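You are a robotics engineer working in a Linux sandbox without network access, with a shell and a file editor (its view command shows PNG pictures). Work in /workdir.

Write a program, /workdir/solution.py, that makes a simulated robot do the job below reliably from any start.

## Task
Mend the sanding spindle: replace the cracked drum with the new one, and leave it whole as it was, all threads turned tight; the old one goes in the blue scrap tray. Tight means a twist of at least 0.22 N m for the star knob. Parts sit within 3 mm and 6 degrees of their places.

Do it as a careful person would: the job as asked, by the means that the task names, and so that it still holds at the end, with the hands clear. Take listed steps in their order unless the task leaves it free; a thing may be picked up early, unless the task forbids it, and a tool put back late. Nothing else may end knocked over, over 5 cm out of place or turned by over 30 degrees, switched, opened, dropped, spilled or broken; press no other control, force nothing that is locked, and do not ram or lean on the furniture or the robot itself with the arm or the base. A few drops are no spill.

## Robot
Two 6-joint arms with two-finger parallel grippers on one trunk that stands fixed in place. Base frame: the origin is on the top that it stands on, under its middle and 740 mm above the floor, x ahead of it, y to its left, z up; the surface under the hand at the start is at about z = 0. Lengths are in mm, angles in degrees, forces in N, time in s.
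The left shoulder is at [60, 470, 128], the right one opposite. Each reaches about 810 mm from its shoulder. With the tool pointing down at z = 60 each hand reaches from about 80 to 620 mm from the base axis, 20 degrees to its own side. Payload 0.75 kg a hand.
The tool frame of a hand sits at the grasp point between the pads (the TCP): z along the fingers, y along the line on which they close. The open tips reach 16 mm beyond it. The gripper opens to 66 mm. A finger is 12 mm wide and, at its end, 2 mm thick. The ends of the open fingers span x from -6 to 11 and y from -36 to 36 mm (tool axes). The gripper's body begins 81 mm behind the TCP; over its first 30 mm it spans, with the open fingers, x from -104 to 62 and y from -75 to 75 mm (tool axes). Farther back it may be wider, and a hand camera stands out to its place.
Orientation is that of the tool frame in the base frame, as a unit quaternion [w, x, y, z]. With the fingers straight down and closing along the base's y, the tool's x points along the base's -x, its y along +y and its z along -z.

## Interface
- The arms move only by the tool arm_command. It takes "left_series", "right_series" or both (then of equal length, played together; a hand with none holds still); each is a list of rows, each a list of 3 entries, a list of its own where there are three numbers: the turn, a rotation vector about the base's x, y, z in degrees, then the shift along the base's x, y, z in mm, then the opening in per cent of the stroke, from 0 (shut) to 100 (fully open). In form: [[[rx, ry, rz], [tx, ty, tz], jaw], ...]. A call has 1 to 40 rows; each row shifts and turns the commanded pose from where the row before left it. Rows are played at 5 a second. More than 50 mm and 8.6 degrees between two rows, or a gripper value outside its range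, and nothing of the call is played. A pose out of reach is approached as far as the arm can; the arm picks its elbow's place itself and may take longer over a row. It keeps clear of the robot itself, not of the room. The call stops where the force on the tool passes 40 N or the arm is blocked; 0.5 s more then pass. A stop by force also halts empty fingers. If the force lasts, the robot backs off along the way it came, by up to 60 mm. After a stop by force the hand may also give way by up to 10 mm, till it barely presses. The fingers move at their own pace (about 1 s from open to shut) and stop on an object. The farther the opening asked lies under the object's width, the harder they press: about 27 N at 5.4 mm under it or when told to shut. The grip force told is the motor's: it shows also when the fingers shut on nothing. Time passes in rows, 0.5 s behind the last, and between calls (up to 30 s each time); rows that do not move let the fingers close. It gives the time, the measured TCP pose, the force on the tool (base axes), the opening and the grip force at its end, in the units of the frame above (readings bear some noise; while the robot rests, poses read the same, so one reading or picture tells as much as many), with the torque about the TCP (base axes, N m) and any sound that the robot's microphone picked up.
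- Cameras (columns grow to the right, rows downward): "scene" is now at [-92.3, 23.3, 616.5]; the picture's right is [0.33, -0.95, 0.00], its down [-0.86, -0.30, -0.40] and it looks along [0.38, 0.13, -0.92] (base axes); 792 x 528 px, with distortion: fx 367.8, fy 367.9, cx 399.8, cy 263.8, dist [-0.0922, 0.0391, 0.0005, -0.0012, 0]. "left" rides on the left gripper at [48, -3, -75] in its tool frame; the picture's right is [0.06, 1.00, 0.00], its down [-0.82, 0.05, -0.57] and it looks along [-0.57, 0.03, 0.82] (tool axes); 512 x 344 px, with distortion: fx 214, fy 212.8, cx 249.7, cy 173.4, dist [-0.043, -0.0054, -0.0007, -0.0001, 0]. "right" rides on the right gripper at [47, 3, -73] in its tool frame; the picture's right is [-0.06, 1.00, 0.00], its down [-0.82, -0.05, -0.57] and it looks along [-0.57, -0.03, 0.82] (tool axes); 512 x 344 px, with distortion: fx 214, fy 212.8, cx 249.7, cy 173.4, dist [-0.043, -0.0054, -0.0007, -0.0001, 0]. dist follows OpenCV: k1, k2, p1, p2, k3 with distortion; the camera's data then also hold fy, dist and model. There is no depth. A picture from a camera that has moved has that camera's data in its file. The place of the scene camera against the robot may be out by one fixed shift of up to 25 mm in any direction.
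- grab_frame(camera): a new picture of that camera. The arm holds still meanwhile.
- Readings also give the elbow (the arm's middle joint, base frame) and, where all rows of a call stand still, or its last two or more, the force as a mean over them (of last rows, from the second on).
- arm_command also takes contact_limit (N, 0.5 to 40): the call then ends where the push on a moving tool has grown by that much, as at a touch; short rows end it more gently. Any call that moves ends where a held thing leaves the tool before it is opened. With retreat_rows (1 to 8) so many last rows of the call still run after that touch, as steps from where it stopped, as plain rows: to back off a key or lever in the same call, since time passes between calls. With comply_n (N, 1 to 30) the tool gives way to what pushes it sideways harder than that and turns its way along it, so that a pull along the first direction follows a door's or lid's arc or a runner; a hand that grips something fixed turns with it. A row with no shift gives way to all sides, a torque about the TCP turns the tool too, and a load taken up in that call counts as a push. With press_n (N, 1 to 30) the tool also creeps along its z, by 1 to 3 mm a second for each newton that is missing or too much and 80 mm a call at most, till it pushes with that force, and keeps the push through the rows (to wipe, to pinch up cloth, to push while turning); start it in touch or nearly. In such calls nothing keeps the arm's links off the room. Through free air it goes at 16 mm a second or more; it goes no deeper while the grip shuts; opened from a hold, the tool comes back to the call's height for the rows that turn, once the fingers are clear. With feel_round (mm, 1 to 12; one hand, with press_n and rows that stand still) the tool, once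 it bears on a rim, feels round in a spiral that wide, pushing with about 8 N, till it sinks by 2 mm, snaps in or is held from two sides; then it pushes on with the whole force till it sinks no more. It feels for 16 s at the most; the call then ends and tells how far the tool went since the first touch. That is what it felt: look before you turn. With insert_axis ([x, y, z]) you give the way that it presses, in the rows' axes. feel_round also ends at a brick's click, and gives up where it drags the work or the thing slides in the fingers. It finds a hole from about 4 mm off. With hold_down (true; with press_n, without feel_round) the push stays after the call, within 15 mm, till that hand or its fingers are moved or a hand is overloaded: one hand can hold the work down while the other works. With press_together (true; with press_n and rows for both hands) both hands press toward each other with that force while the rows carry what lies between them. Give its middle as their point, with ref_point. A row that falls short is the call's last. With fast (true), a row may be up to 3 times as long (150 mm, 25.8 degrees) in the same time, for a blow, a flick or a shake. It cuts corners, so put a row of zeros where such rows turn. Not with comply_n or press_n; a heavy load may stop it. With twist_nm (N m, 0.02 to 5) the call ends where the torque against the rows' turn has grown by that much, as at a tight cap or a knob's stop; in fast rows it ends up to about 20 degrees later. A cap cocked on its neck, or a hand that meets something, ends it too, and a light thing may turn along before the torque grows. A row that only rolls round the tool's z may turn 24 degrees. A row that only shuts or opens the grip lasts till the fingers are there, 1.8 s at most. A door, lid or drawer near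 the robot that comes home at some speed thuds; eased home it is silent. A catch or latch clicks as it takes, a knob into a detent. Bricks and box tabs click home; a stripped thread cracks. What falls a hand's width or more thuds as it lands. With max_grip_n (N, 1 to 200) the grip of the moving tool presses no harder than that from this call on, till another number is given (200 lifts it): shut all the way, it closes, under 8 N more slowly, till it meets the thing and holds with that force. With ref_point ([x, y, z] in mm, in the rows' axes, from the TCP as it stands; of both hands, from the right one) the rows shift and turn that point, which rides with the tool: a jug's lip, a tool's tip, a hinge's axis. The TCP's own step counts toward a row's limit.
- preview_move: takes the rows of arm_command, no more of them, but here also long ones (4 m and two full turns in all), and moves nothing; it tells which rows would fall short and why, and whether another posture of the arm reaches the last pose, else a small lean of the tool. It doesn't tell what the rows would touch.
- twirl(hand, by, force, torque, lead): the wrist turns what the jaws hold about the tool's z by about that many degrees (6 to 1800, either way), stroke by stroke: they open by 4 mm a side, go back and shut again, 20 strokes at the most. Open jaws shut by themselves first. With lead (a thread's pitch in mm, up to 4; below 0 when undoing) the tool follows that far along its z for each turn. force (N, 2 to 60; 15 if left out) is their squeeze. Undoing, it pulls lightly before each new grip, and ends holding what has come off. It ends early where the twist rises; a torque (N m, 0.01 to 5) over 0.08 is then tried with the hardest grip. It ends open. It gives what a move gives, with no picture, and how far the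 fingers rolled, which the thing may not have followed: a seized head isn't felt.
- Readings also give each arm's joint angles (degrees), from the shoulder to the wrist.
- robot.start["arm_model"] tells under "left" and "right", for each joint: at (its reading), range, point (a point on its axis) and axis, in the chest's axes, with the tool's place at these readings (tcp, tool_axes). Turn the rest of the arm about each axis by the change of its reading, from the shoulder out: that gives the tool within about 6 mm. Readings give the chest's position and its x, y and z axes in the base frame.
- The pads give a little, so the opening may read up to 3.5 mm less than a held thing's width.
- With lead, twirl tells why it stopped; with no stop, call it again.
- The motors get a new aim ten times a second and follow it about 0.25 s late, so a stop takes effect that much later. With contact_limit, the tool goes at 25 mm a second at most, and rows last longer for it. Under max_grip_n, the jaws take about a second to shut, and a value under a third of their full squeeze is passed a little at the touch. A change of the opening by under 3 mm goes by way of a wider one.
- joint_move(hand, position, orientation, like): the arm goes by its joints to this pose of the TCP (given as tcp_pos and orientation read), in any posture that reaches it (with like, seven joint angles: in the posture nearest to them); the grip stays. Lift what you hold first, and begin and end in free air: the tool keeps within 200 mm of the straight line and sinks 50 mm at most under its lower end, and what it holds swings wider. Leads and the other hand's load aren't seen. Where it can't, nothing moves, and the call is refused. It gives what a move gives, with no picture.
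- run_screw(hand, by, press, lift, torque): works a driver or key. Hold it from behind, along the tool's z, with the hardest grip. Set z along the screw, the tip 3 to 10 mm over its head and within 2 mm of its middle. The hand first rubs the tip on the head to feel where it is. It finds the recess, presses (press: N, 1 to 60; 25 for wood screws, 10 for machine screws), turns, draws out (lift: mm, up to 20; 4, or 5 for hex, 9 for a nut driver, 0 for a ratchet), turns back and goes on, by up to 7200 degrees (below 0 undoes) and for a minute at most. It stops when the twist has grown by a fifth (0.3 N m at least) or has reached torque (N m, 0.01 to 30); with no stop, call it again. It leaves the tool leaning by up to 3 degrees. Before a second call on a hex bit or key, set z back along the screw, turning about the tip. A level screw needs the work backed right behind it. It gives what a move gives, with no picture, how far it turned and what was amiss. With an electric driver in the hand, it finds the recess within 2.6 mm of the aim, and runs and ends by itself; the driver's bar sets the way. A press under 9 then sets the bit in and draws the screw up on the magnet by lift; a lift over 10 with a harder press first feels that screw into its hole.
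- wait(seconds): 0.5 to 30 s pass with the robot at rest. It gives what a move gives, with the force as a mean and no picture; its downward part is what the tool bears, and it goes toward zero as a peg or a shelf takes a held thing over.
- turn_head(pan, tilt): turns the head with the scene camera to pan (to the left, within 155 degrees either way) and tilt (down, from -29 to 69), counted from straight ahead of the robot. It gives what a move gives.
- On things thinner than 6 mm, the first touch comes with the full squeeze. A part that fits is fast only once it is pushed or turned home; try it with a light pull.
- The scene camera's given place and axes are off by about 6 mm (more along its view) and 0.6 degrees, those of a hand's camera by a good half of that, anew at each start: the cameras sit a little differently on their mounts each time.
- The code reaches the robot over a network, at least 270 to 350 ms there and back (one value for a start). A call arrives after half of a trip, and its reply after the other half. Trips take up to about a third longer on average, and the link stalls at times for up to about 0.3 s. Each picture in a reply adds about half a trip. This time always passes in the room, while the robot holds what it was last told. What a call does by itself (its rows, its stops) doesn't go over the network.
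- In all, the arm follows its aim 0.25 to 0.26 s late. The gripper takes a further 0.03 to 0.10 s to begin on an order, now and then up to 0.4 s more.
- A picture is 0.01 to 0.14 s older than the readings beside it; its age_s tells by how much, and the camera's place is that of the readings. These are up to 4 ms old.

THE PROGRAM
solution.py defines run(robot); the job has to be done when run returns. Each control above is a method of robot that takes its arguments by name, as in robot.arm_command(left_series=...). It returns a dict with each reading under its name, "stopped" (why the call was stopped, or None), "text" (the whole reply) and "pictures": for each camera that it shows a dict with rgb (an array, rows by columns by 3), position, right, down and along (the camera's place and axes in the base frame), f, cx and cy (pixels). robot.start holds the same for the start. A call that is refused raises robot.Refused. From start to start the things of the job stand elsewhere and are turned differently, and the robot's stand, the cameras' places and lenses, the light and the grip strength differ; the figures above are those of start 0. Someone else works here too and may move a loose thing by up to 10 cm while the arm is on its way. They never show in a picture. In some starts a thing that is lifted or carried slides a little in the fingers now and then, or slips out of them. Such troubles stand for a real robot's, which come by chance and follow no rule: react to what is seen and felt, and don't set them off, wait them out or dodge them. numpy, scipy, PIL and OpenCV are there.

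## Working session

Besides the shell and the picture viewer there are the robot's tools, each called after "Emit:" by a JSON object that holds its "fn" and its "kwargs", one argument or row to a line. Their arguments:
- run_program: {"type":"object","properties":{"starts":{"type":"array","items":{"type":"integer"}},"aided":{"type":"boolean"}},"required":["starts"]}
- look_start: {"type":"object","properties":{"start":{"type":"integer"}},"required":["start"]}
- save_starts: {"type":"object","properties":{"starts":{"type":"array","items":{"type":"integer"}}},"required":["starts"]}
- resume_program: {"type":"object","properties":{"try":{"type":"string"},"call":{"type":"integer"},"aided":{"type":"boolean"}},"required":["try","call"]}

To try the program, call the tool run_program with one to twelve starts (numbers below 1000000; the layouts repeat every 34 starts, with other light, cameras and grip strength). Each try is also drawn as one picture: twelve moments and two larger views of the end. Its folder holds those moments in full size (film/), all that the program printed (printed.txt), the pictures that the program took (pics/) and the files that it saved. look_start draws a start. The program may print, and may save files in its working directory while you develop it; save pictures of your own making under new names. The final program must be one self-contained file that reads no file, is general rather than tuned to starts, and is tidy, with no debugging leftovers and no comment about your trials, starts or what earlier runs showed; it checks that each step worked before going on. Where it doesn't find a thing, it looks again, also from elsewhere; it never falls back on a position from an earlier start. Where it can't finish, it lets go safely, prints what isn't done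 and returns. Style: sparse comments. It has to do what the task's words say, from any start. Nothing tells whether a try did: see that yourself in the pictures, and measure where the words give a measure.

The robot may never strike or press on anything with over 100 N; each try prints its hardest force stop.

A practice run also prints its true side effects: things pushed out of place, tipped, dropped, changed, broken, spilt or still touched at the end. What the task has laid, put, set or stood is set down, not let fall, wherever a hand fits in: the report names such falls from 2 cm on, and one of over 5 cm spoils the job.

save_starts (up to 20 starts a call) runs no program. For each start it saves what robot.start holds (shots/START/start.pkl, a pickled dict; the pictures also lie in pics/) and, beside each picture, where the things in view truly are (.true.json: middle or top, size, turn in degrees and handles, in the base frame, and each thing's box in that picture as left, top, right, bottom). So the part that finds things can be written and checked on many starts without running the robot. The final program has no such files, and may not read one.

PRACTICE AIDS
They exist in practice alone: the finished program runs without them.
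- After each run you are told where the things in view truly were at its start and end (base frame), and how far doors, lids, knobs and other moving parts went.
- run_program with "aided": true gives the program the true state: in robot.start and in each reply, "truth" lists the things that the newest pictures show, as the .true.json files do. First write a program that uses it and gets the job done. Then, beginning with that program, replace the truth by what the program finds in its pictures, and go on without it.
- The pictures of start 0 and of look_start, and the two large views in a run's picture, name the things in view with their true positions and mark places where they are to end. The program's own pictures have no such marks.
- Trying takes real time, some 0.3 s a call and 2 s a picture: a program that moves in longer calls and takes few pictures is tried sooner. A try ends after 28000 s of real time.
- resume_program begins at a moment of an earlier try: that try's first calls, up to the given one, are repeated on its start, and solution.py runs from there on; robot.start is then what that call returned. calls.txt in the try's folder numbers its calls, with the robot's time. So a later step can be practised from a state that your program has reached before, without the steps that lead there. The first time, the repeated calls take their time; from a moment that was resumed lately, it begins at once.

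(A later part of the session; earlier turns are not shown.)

View /tmp/m0.png

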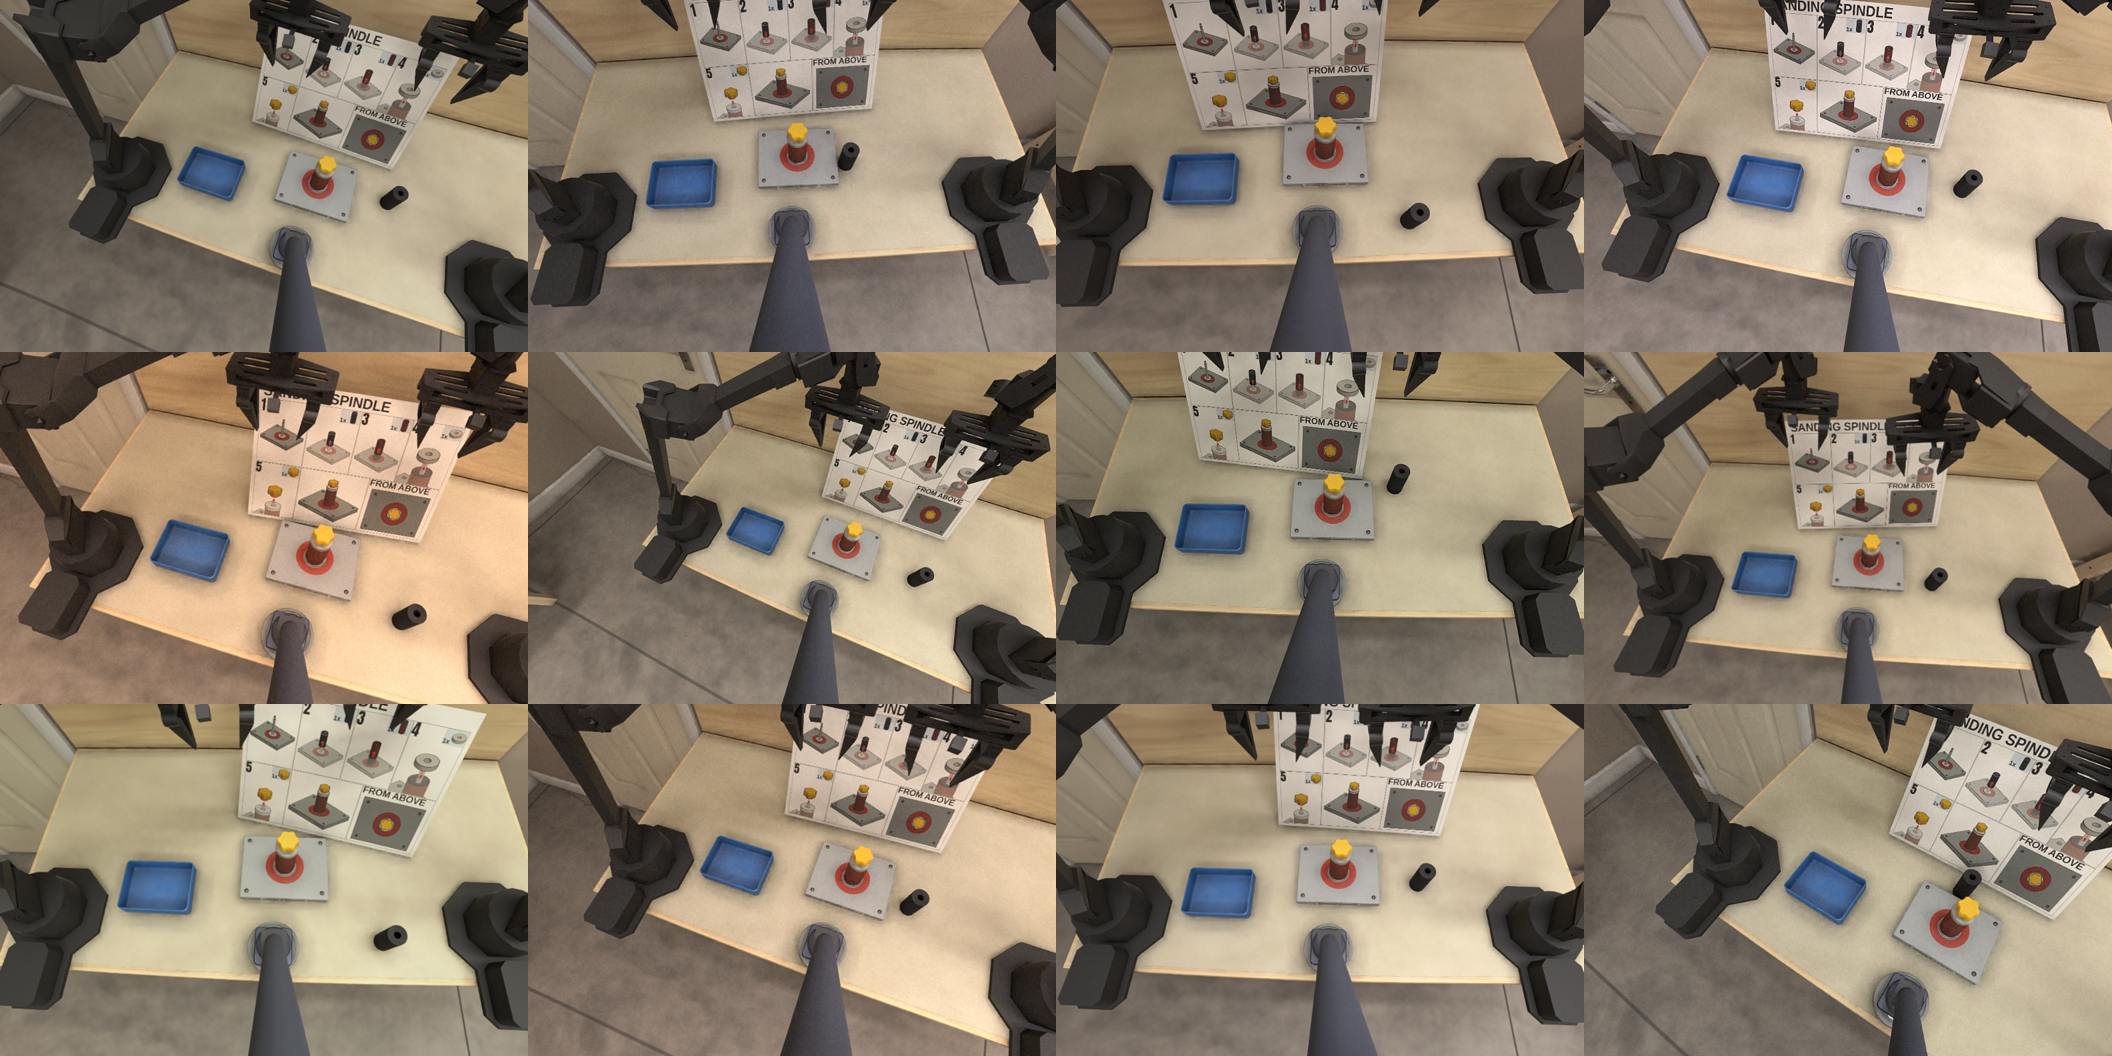

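View /tmp/m1.png

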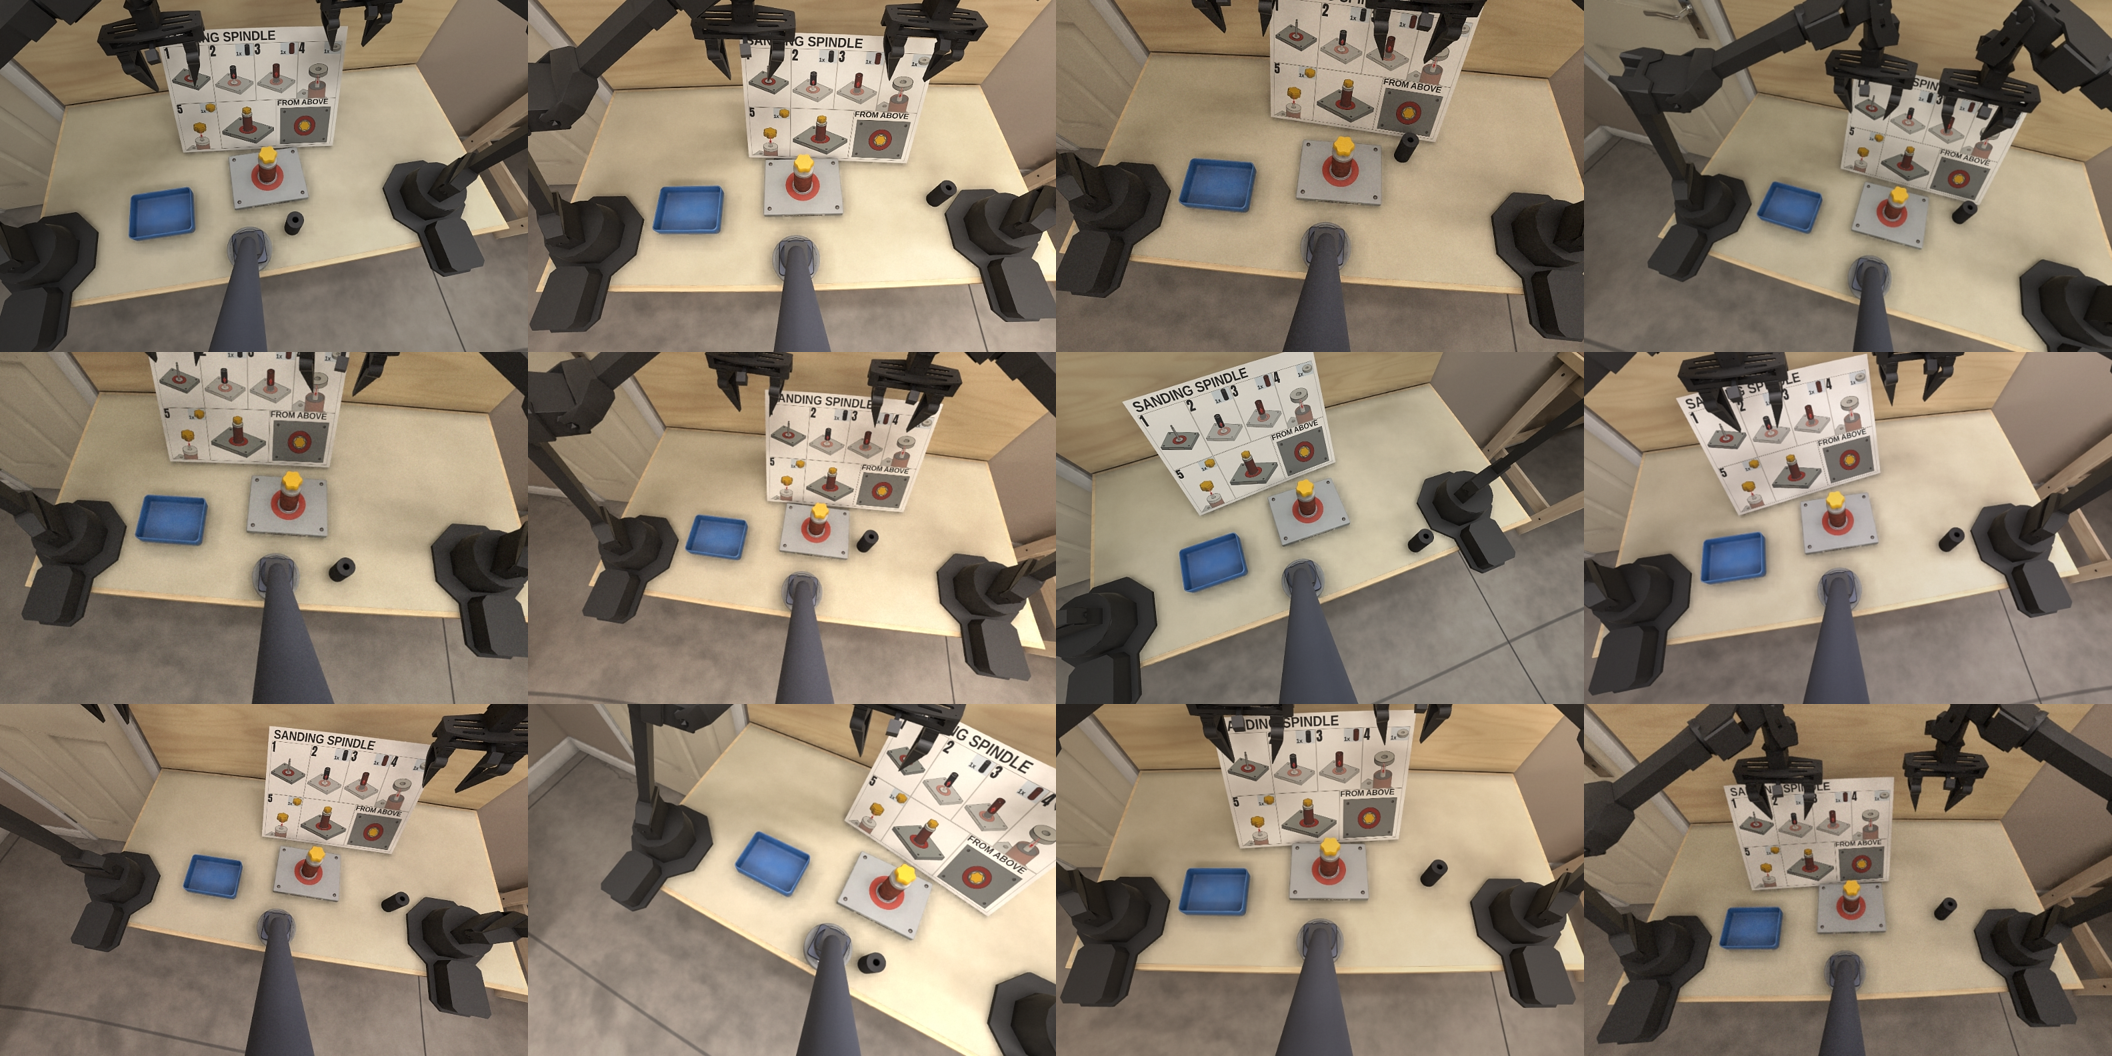

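View /tmp/m2.png

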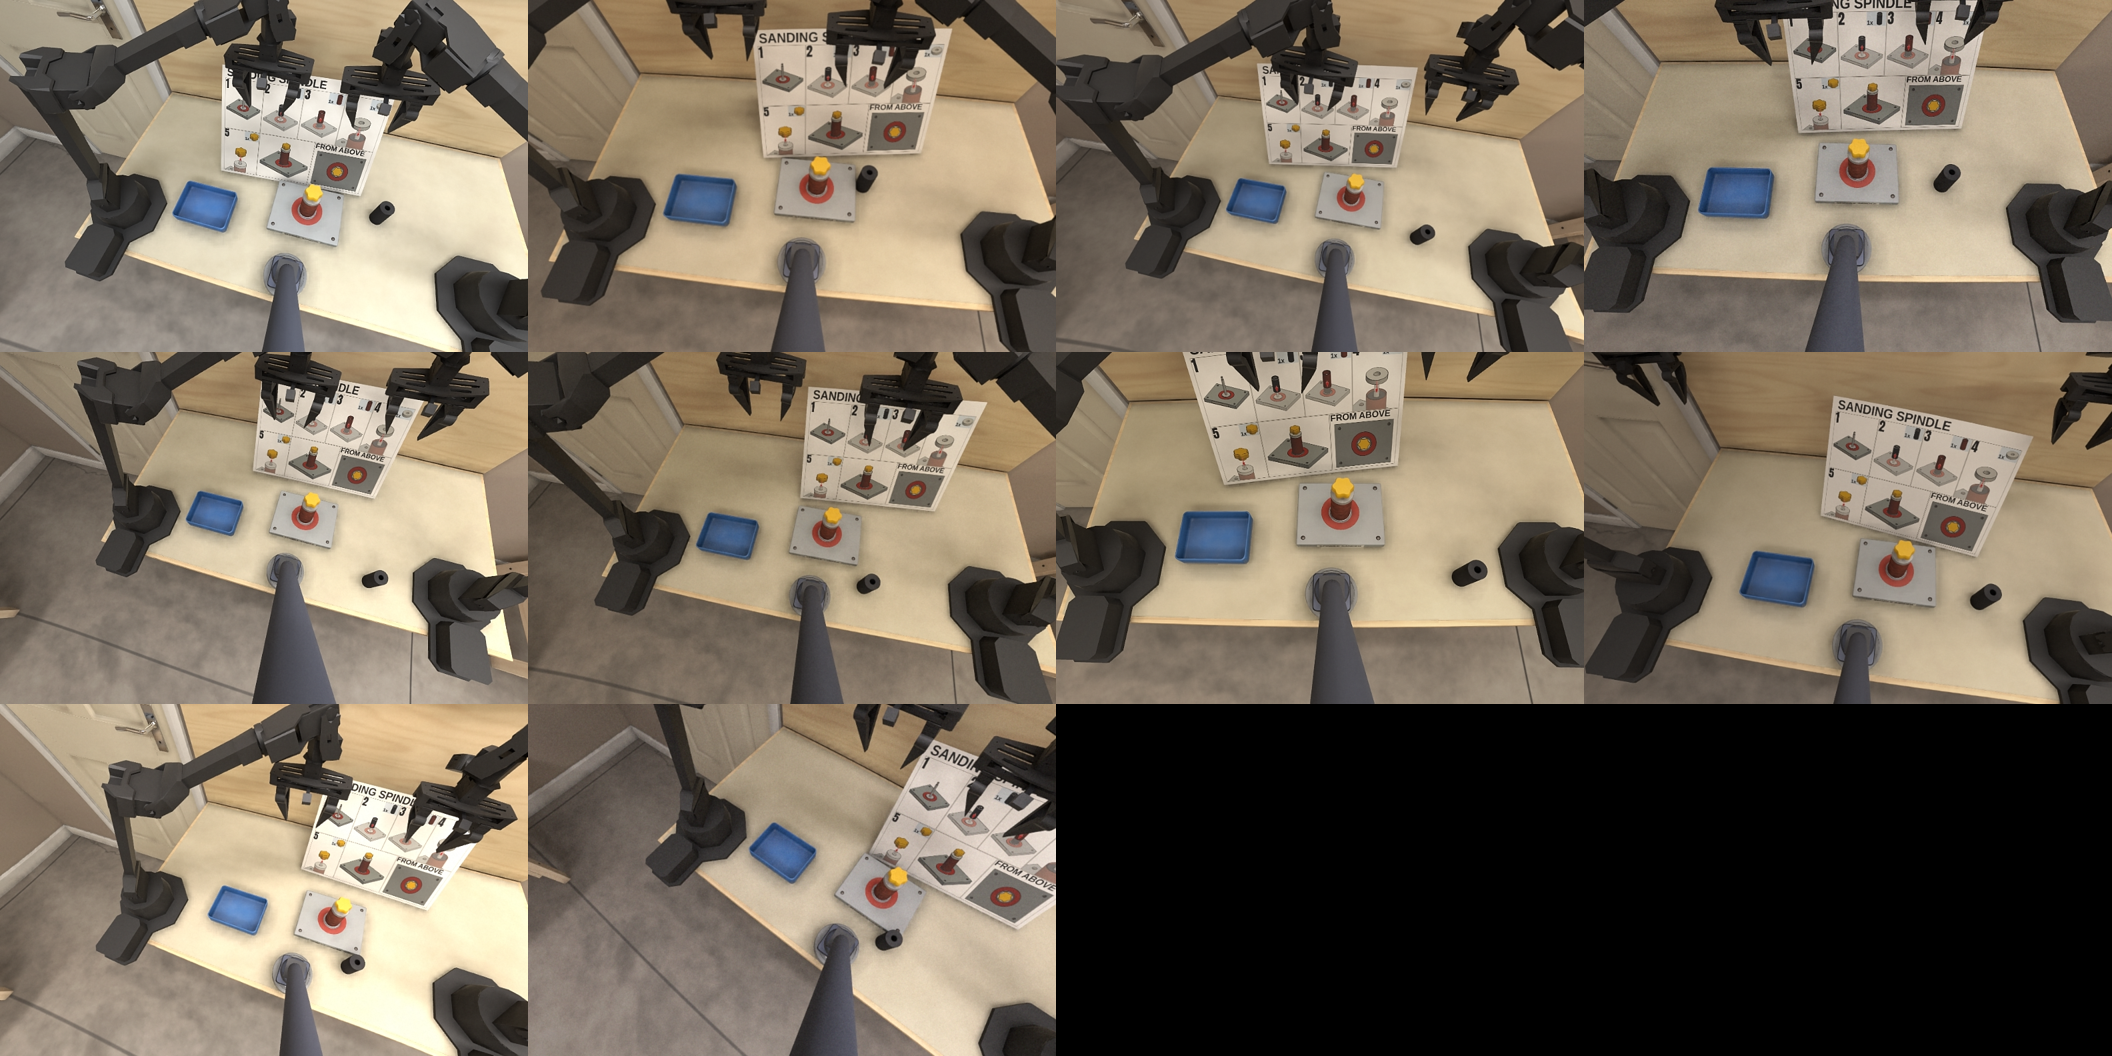

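```bash
cd /workdir; python3 -c "
from PIL import Image
im=Image.open('shots/31/pics/000_scene.png').crop((340,50,700,400)).resize((1440,1400),Image.LANCZOS); im.save('/tmp/a.png')
im=Image.open('shots/30/pics/000_scene.png').crop((340,160,700,380)).resize((1440,880),Image.LANCZOS); im.save('/tmp/b.png')
"
```

```text
(no output)
```

View /tmp/a.png

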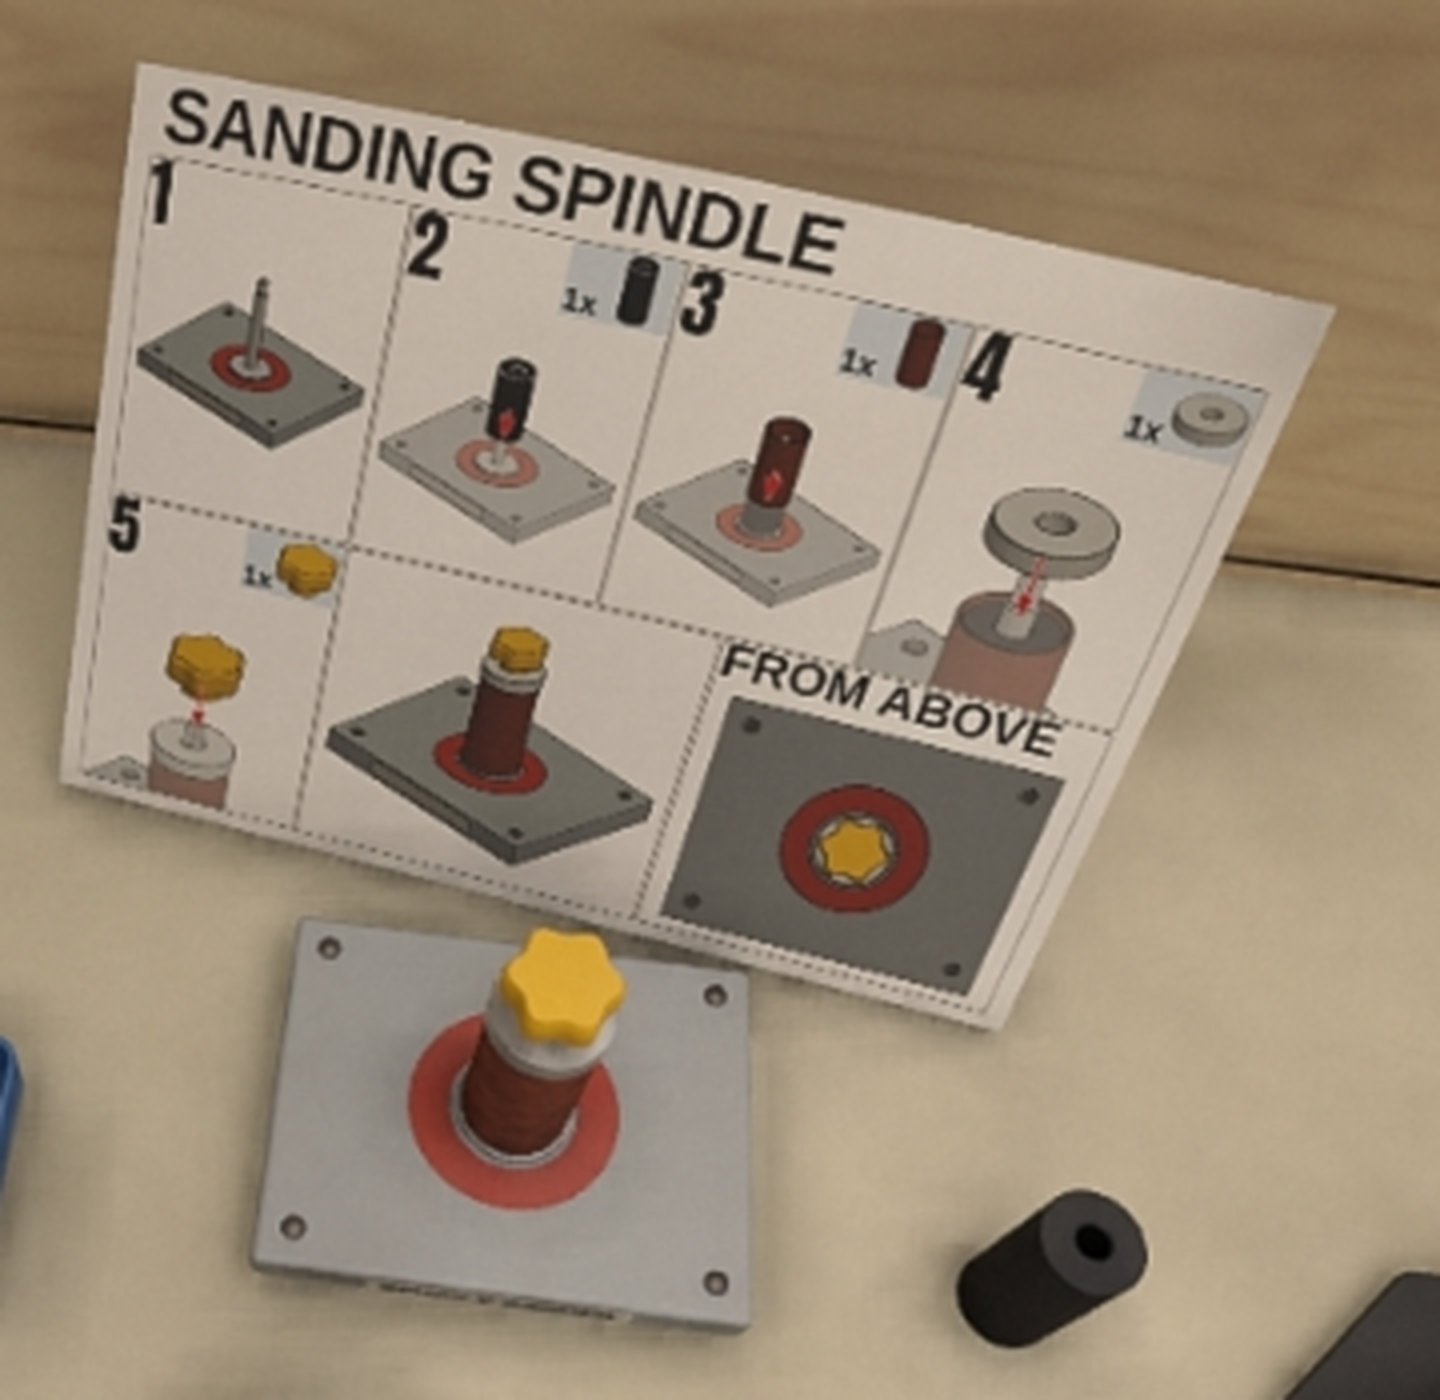

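View /tmp/b.png

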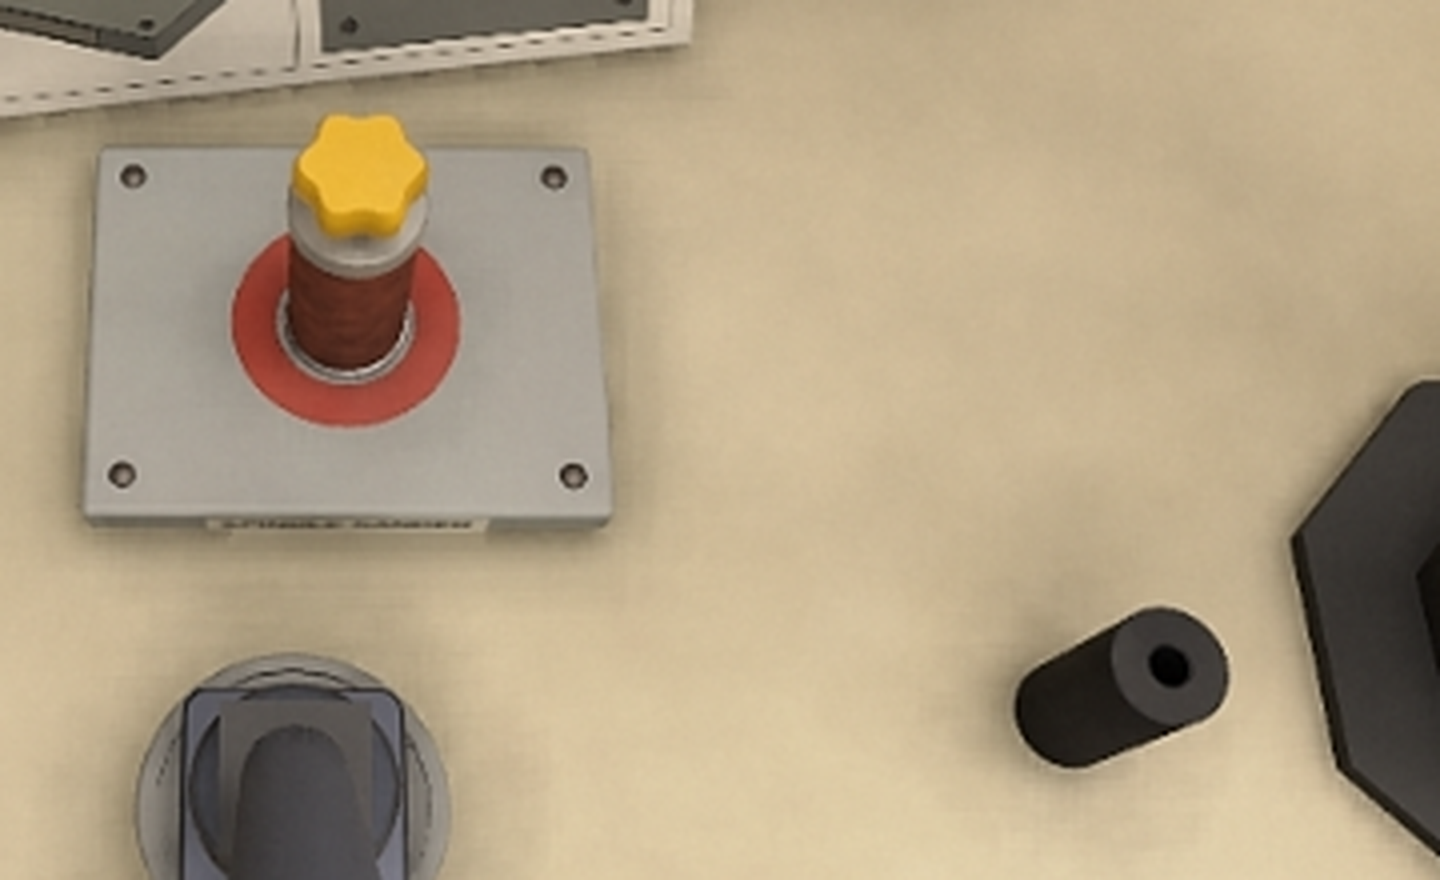

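```bash
mkdir -p /workdir/dev; cd /workdir; cat > dev/base0.py <<'EOF'
import numpy as np, cv2, pickle, time
from scipy.spatial.transform import Rotation as Rot
np.set_printoptions(precision=2, suppress=True, linewidth=200)
DOWN = np.diag([-1.,1.,-1.])
def rz(a): return Rot.from_euler('z',a,degrees=True).as_matrix()
def ry(a): return Rot.from_euler('y',a,degrees=True).as_matrix()
def rx(a): return Rot.from_euler('x',a,degrees=True).as_matrix()
def q2R(q): return Rot.from_quat([q[1],q[2],q[3],q[0]]).as_matrix()
def rv(R): return Rot.from_matrix(R).as_rotvec(degrees=True)
class X:
    def __init__(s,robot):
        s.r=robot; s.last=dict(robot.start); s.jaw={'left':100,'right':100}; s.log=[]
    def pose(s,h): return np.array(s.last[h+'_tcp_pos']), q2R(s.last[h+'_orientation'])
    def call(s,name,tag='',show=False,**k):
        o=getattr(s.r,name)(**k)
        s.last.update({a:b for a,b in o.items()})
        s.log.append((name,tag,k,o))
        if show: print(name,tag,list(o.keys()),list(o.get('pictures',{}).keys()),'\n',o['text'])
        return o
    def rows(s,h,p,R,step=40,rstep=8):
        p0,R0=s.pose(h); d=np.array(p)-p0; w=rv(R@R0.T)
        n=int(max(1,np.ceil(np.linalg.norm(d)/step),np.ceil(np.linalg.norm(w)/rstep)))
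        return [[list(w/n),list(d/n),s.jaw[h]]]*n
    def go(s,h,p,R,show=False,step=40,**k):
        o=s.call('arm_command',show=show,**{h+'_series':s.rows(h,p,R,step)},**k)
        s.rep(h,p,R,o); return o
    def rep(s,h,p,R,o):
        p1,R1=s.pose(h)
        print('t',o['time_s'],h,'at',p1,'err',p1-p,rv(R1@R.T),'F',o[h+'_contact_force'],'w',o[h+'_grip_width'],o[h+'_gripper_force'],o['stopped'])
    def rel(s,h,d,w=(0,0,0),n=1,show=False,**k):
        p0,R0=s.pose(h)
        o=s.call('arm_command',show=show,**{h+'_series':[[list(np.array(w)/n),list(np.array(d)/n),s.jaw[h]]]*n},**k)
        s.rep(h,p0+d,Rot.from_rotvec(w,degrees=True).as_matrix()@R0,o); return o
    def pic(s,c,tag='',show=False): return s.call('grab_frame',tag,show,camera=c)
    def save(s): pickle.dump(s.log,open('log.pkl','wb'))
EOF
cat > dev/e1.py <<'EOF'
def run(robot):
    x=X(robot)
    print(robot.start.get('truth'))
    try:
        x.go('left',[250,330,300],DOWN,show=True)
        x.go('right',[180,-20,284],DOWN)
        x.pic('right',show=True)
        for i in range(3): x.rel('right',[0,0,0])
        for i in range(4): x.rel('right',[1,0,0])
        for i in range(4): x.rel('right',[-1,0,0])
        for i in range(4): x.rel('right',[0,1,0])
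        for i in range(4): x.rel('right',[0,-1,0])
        for i in range(4): x.rel('right',[0,0,1])
        for i in range(4): x.rel('right',[0,0,-1])
        for z in (240,200,170):
            x.go('right',[180,-20,z],DOWN); x.pic('right'); 
        x.pic('scene')
        for a in (45,90,135):
            x.go('right',[180,-20,200],rz(a)@DOWN); x.pic('right'); print(x.last['right_joint angles'])
        x.pic('scene')
        o=x.call('preview_move',show=True,right_series=x.rows('right',[11,-93,60],rz(90)@DOWN))
        x.call('turn_head',show=True,pan=0,tilt=69)
    finally: x.save()
EOF
cat dev/base0.py dev/e1.py > solution.py
```

```text
(no output)
```

Emit:
{"fn": "run_program", "kwargs": {
  "starts": [0],
  "aided": true
}}

```text
start 0: the program ran to its end; ended at 48 s after 46 calls; force stops 0; side effects: none; picture: runs/003_start0/film.png
truly, at the start (base frame, mm): new drum middle [193.0, -207.0, 38.0], turned -36.0 degrees; sanding sleeve middle [180.0, -20.0, 61.0], turned -90.0 degrees; clamp washer middle [180.0, -20.0, 105.0], turned -90.0 degrees; star knob middle [180.0, -20.0, 123.0], turned -90.0 degrees; blue scrap tray top [120.0, 250.0, 4.0], turned -90.0 degrees; leaflet middle [401.0, -4.0, 133.0], turned -94.0 degrees; scrap tray middle [120.0, 250.0, 18.0], turned -90.0 degrees
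truly, at the end (base frame, mm): new drum middle [193.0, -207.0, 38.0], turned -36.0 degrees; sanding sleeve middle [180.0, -20.0, 61.0], turned -90.0 degrees; clamp washer middle [180.0, -20.0, 105.0], turned -90.0 degrees; star knob middle [180.0, -20.0, 123.0], turned -90.0 degrees; blue scrap tray top [120.0, 250.0, 4.0], turned -90.0 degrees; leaflet middle [401.0, -4.0, 133.0], turned -94.0 degrees; scrap tray middle [120.0, 250.0, 18.0], turned -90.0 degrees
 right at [180.  -18.9 283.2] err [ 0.2  0.6 -0.6] [ 0.11 -0.    0.  ] F [2.8, 11.6, 9.2] w 65.9 0.0 None
t 32.6 right at [179.9 -18.7 280.6] err [-0.1  0.2 -1.6] [-0.23  0.   -0.  ] F [3.2, 13.9, 8.6] w 65.9 0.0 None
t 33.9 right at [178.5 -19.6 234.9] err [-1.5  0.4 -5.1] [-0.8   0.11  0.11] F [4.6, 18.6, 6.9] w 65.9 0.1 None
t 35.4 right at [178.9 -20.  199.6] err [-1.1  0.  -0.4] [0.11 0.   0.23] F [4.2, 16.6, 3.4] w 65.9 0.0 None
t 36.9 right at [180.9 -22.3 172.4] err [ 0.9 -2.3  2.4] [0.23 0.   0.  ] F [3.4, 14.7, 2.3] w 65.9 0.1 None
t 39.9 right at [180.9 -21.4 205.1] err [ 0.9 -1.4  5.1] [ 0.35  1.26 -0.18] F [-3.8, -13.4, -6.2] w 65.9 0.0 None
[74.4, 21.5, 0.0, 64.8, 1.3, 93.8, 29.6]
t 42.5 right at [181.8 -19.6 202.9] err [1.8 0.4 2.9] [ 0.24  0.89 -0.4 ] F [0.8, 1.5, 2.6] w 65.9 0.2 None
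[74.5, 21.9, 0.0, 64.6, 0.9, 93.5, -15.1]
t 45.0 right at [179.1 -19.5 200.2] err [-0.9  0.5  0.2] [-0.04  0.51 -0.03] F [0.0, -1.9, 0.4] w 65.9 0.1 None
[75.0, 21.9, 0.0, 65.1, 0.5, 93.2, -60.0]
preview_move  ['stopped', 'text', 'right hand would fall short', 'truth', 'pictures'] [] 
 right hand would fall short: row 6 (row 6: the arm would meet the robot's body; short by 20.0 mm and 4.0 degrees; no clear posture reaches the last pose from here; it does with the tool turned by [-11.0, 11.0, 0.0] degrees about the base axes)
turn_head  ['stopped', 'text', 'time_s', 'left_tcp_pos', 'left_orientation', 'left_contact_force', 'left_moment', 'left_grip_width', 'left_gripper_force', 'left_joint angles', 'left_elbow', 'right_tcp_pos', 'right_orientation', 'right_contact_force', 'right_moment', 'right_grip_width', 'right_gripper_force', 'right_joint angles', 'right_elbow', 'chest position', 'chest axes', 'head pan, tilt', 'truth', 'pictures'] [] 
 time_s: 47.8
left_tcp_pos: [248.2, 329.5, 298.9]
left_orientation: [0.0, 0.0, 1.0, -0.004]
left_contact_force: [0.9, -1.0, 0.1]
left_moment: [0.02, -0.05, 0.0]
left_grip_width: 65.9
left_gripper_force: 0.2
left_joint angles: [36.4, -22.0, 0.0, 98.5, 0.4, 103.3, 36.4]
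left_elbow: [14.0, 504.1, 428.0]
right_tcp_pos: [179.0, -19.6, 199.8]
right_orientation: [0.002, 0.924, -0.383, -0.004]
right_contact_force: [-1.0, -2.0, 0.8]
right_moment: [0.13, -0.12, -0.02]
right_grip_width: 65.9
right_gripper_force: 0.0
right_joint angles: [75.0, 21.9, 0.0, 65.1, 0.5, 93.2, -60.0]
right_elbow: [102.8, -307.9, 384.0]
chest position: [0.1, 0.0, 128.2]
chest axes: [[1.0, 0.0, 0.0], [0.0, 1.0, 0.0], [0.0, 0.0, 1.0]]
head pan, tilt: [0.1, 68.7]
```

```bash
cd /workdir; ls runs/003_start0 runs/003_start0/pics; cut -c1-260 runs/003_start0/printed.txt | head -90; head -20 runs/003_start0/calls.txt
```

```text
runs/003_start0:
calls.txt
film
film.png
log.pkl
pics
printed.txt
solution.py

runs/003_start0/pics:
000_left.json
000_left.png
000_right.json
000_right.png
000_scene.json
000_scene.png
003_right.json
003_right.png
038_right.json
038_right.png
040_right.json
040_right.png
043_right.json
043_right.png
044_scene.json
044_scene.png
046_right.json
046_right.png
048_right.json
048_right.png
051_right.json
051_right.png
052_scene.json
052_scene.png
[{'name': 'new drum', 'centre': [193.0, -207.0, 38.0], 'size': [38.0, 38.0, 76.0], 'yaw': -36.0, 'tilt': 0, 'foot_top_z': [0.0, 76.0]}, {'name': 'sanding sleeve', 'centre': [180.0, -20.0, 61.0], 'size': [43.0, 43.0, 79.0], 'yaw': -90.0, 'tilt': 0, 'foot_top_z'
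arm_command  ['stopped', 'text', 'time_s', 'left_tcp_pos', 'left_orientation', 'left_contact_force', 'left_moment', 'left_grip_width', 'left_gripper_force', 'left_joint angles', 'left_elbow', 'right_tcp_pos', 'right_orientation', 'right_contact_force', 'right_
 time_s: 2.0
left_tcp_pos: [250.3, 327.2, 299.2]
left_orientation: [0.001, 0.0, 1.0, -0.004]
left_contact_force: [5.4, -4.9, 4.0]
left_moment: [-0.15, -0.29, 0.04]
left_grip_width: 65.9
left_gripper_force: 0.0
left_joint angles: [36.6, -21.6, 0.0, 98.1, 0.3, 103.2, 36.6]
left_elbow: [15.7, 503.2, 429.0]
right_tcp_pos: [310.2, -168.2, 284.4]
right_orientation: [-0.005, -0.002, 1.0, -0.006]
right_contact_force: [-0.2, -0.2, 0.9]
right_moment: [-0.02, 0.07, 0.04]
right_grip_width: 65.9
right_gripper_force: 0.0
right_joint angles: [50.3, 8.4, 0.0, 68.4, 0.1, 104.0, 50.0]
right_elbow: [125.9, -391.2, 415.8]
left joints allow a turn about the tool's z of: [210.0, -130.0]
chest position: [0.1, 0.0, 128.2]
chest axes: [[1.0, 0.0, 0.0], [0.0, 1.0, 0.0], [0.0, 0.0, 1.0]]
head pan, tilt: [19.0, 66.2]
t 2.0 left at [250.3 327.2 299.2] err [ 0.3 -2.8 -0.8] [-0.46 -0.11  0.  ] F [5.4, -4.9, 4.0] w 65.9 0.0 None
t 3.8 right at [177.7 -20.4 281.8] err [-2.3 -0.4 -2.2] [-0.34 -0.23  0.46] F [-5.0, -15.3, -9.1] w 65.9 0.1 None
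grab_frame  ['stopped', 'text', 'taken', 'truth', 'pictures'] ['right'] 
 taken
t 5.5 right at [178.  -20.1 282.5] err [0.3 0.3 0.7] [ 0.12 -0.   -0.23] F [-3.7, -14.3, -9.2] w 65.9 0.0 None
t 6.5 right at [178.1 -20.1 282.6] err [0.1 0.  0.1] [ 0.   -0.11  0.  ] F [-2.8, -14.6, -8.7] w 65.9 0.0 None
t 7.6 right at [178.2 -20.  282.6] err [0.1 0.1 0. ] [0. 0. 0.] F [-3.8, -13.6, -7.7] w 65.9 0.1 None
t 8.6 right at [178.8 -20.1 282.6] err [-0.4 -0.1  0. ] [ 0.   -0.   -0.11] F [-4.1, -10.9, -5.0] w 65.9 0.2 None
t 9.6 right at [179.4 -20.  282.8] err [-0.4  0.1  0.2] [0. 0. 0.] F [-3.7, -11.4, -6.5] w 65.9 0.0 None
t 10.7 right at [181.  -19.9 282.8] err [0.6 0.1 0. ] [ 0.11 -0.   -0.11] F [-4.9, -16.6, -10.4] w 65.9 0.0 None
t 11.7 right at [182.1 -20.2 282.6] err [ 0.1 -0.3 -0.2] [0. 0. 0.] F [-1.6, -4.1, -0.5] w 65.9 0.0 None
t 12.7 right at [182.1 -20.2 282.5] err [ 1.   0.  -0.1] [0. 0. 0.] F [0.5, -0.3, 1.1] w 65.9 0.1 None
t 13.8 right at [182.2 -20.2 282.5] err [1.1 0.  0. ] [0. 0. 0.] F [-0.1, -1.7, -2.2] w 65.9 0.0 None
t 14.8 right at [181.3 -19.9 282.6] err [0.1 0.3 0.1] [ 0.   -0.   -0.11] F [1.1, 4.9, 4.5] w 65.9 0.1 None
t 15.8 right at [180.9 -19.8 282.4] err [ 0.6  0.1 -0.2] [0. 0. 0.] F [-1.1, -6.2, -2.8] w 65.9 0.1 None
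t 16.9 right at [180.7 -20.  282.4] err [-0.2 -1.2  0. ] [-0.11  0.   -0.  ] F [-4.0, -13.2, -9.0] w 65.9 0.0 None
t 17.9 right at [180.4 -19.9 282.5] err [-0.3 -0.9  0.1] [ 0.11 -0.    0.  ] F [-2.5, -11.8, -8.3] w 65.9 0.1 None
t 18.9 right at [180.3 -18.6 282.3] err [-0.1  0.3 -0.2] [0. 0. 0.] F [-4.4, -17.1, -10.5] w 65.9 0.2 None
t 20.0 right at [180.4 -18.3 282.5] err [ 0.1 -0.7  0.2] [0. 0. 0.] F [-4.0, -16.1, -9.7] w 65.9 0.0 None
t 21.0 right at [180.1 -18.1 282.5] err [-0.3  1.2  0. ] [0. 0. 0.] F [-5.0, -15.9, -10.6] w 65.9 0.0 None
t 22.1 right at [180.2 -18.1 282.6] err [0.1 1.  0.1] [ 0.11 -0.    0.  ] F [-1.3, -5.2, -2.6] w 65.9 0.1 None
t 23.1 right at [180.  -17.9 281.2] err [-0.2  1.2 -1.4] [-0.34  0.   -0.  ] F [4.0, 10.9, 7.6] w 65.9 0.1 None
t 24.2 right at [180.1 -18.2 279.4] err [ 0.1  0.7 -1.8] [-0.11  0.11 -0.  ] F [4.3, 15.3, 8.7] w 65.9 0.0 None
t 25.2 right at [180.1 -18.3 279.4] err [ 0.  -0.1 -1. ] [0. 0. 0.] F [2.2, 5.1, 1.5] w 65.9 0.2 None
t 26.2 right at [179.9 -19.1 280.6] err [-0.2 -0.8  0.2] [-0.11  0.   -0.  ] F [-2.6, -9.7, -8.4] w 65.9 0.1 None
t 27.3 right at [179.8 -19.4 281.8] err [-0.1 -0.3  0.2] [ 0.11 -0.    0.  ] F [-3.0, -10.6, -9.7] w 65.9 0.0 None
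t 28.4 right at [179.8 -19.5 282.9] err [ 0.  -0.1  0.1] [0. 0. 0.] F [-2.7, -10.7, -8.4] w 65.9 0.0 None
t 29.4 right at [179.7 -19.6 284.7] err [-0.1 -0.1  2.8] [ 0.11 -0.11  0.  ] F [-0.5, -6.1, -4.4] w 65.9 0.0 None
t 30.5 right at [179.8 -19.5 284.8] err [0.1 0.1 1.1] [0. 0. 0.] F [0.7, 2.1, 2.0] w 65.9 0.0 None
t 31.5 right at [180.  -18.9 283.2] err [ 0.2  0.6 -0.6] [ 0.11 -0.    0.  ] F [2.8, 11.6, 9.2] w 65.9 0.0 None
t 32.6 right at [179.9 -18.7 280.6] err [-0.1  0.2 -1.6] [-0.23  0.   -0.  ] F [3.2, 13.9, 8.6] w 65.9 0.0 None
t 33.9 right at [178.5 -19.6 234.9] err [-1.5  0.4 -5.1] [-0.8   0.11  0.11] F [4.6, 18.6, 6.9] w 65.9 0.1 None
t 35.4 right at [178.9 -20.  199.6] err [-1.1  0.  -0.4] [0.11 0.   0.23] F [4.2, 16.6, 3.4] w 65.9 0.0 None
t 36.9 right at [180.9 -22.3 172.4] err [ 0.9 -2.3  2.4] [0.23 0.   0.  ] F [3.4, 14.7, 2.3] w 65.9 0.1 None
t 39.9 right at [180.9 -21.4 205.1] err [ 0.9 -1.4  5.1] [ 0.35  1.26 -0.18] F [-3.8, -13.4, -6.2] w 65.9 0.0 None
[74.4, 21.5, 0.0, 64.8, 1.3, 93.8, 29.6]
t 42.5 right at [181.8 -19.6 202.9] err [1.8 0.4 2.9] [ 0.24  0.89 -0.4 ] F [0.8, 1.5, 2.6] w 65.9 0.2 None
[74.5, 21.9, 0.0, 64.6, 0.9, 93.5, -15.1]
t 45.0 right at [179.1 -19.5 200.2] err [-0.9  0.5  0.2] [-0.04  0.51 -0.03] F [0.0, -1.9, 0.4] w 65.9 0.1 None
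[75.0, 21.9, 0.0, 65.1, 0.5, 93.2, -60.0]
preview_move  ['stopped', 'text', 'right hand would fall short', 'truth', 'pictures'] [] 
 right hand would fall short: row 6 (row 6: the arm would meet the robot's body; short by 20.0 mm and 4.0 degrees; no clear posture reaches the last pose from here; it does with the tool turned by [-11.0, 11.0, 0.0] degrees about the base axes)
turn_head  ['stopped', 'text', 'time_s', 'left_tcp_pos', 'left_orientation', 'left_contact_force', 'left_moment', 'left_grip_width', 'left_gripper_force', 'left_joint angles', 'left_elbow', 'right_tcp_pos', 'right_orientation', 'right_contact_force', 'right_mo
 time_s: 47.8
left_tcp_pos: [248.2, 329.5, 298.9]
left_orientation: [0.0, 0.0, 1.0, -0.004]
left_contact_force: [0.9, -1.0, 0.1]
left_moment: [0.02, -0.05, 0.0]
left_grip_width: 65.9
left_gripper_force: 0.2
left_joint angles: [36.4, -22.0, 0.0, 98.5, 0.4, 103.3, 36.4]
left_elbow: [14.0, 504.1, 428.0]
right_tcp_pos: [179.0, -19.6, 199.8]
right_orientation: [0.002, 0.924, -0.383, -0.004]
right_contact_force: [-1.0, -2.0, 0.8]
right_moment: [0.13, -0.12, -0.02]
right_grip_width: 65.9
right_gripper_force: 0.0
right_joint angles: [75.0, 21.9, 0.0, 65.1, 0.5, 93.2, -60.0]
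right_elbow: [102.8, -307.9, 384.0]
chest position: [0.1, 0.0, 128.2]
chest axes: [[1.0, 0.0, 0.0], [0.0, 1.0, 0.0], [0.0, 0.0, 1.0]]
head pan, tilt: [0.1, 68.7]
1 2.0 s arm_command
2 3.8 s arm_command
3 4.2 s grab_frame
4 5.5 s arm_command
5 6.5 s arm_command
6 7.6 s arm_command
7 8.6 s arm_command
8 9.6 s arm_command
9 10.7 s arm_command
10 11.7 s arm_command
11 12.7 s arm_command
12 13.8 s arm_command
13 14.8 s arm_command
14 15.8 s arm_command
15 16.9 s arm_command
16 17.9 s arm_command
17 18.9 s arm_command
18 20.0 s arm_command
19 21.0 s arm_command
20 22.1 s arm_command
```

```bash
cd /workdir; cat > dev/mont.py <<'EOF'
import sys
from PIL import Image, ImageDraw
def mont(files,out,cols=3,w=512,h=344,labels=None):
    rows=(len(files)+cols-1)//cols
    W=Image.new('RGB',(w*cols,h*rows))
    for i,f in enumerate(files):
        im=(Image.open(f) if isinstance(f,str) else Image.fromarray(f)).convert('RGB').resize((w,h),Image.LANCZOS)
        t=labels[i] if labels else (f.split('/')[-1] if isinstance(f,str) else str(i))
        d=ImageDraw.Draw(im); d.rectangle((0,0,6*len(t)+4,12),fill=(0,0,0)); d.text((2,0),t,fill=(255,255,0))
        W.paste(im,(i%cols*w,i//cols*h))
    W.save(out)
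if __name__=='__main__':
    mont(sys.argv[3:],sys.argv[1],int(sys.argv[2]))
EOF
cd runs/003_start0/pics; python3 /workdir/dev/mont.py /tmp/a.png 3 003_right.png 038_right.png 040_right.png 043_right.png 044_scene.png 046_right.png 048_right.png 051_right.png 052_scene.png
```

```text
(no output)
```

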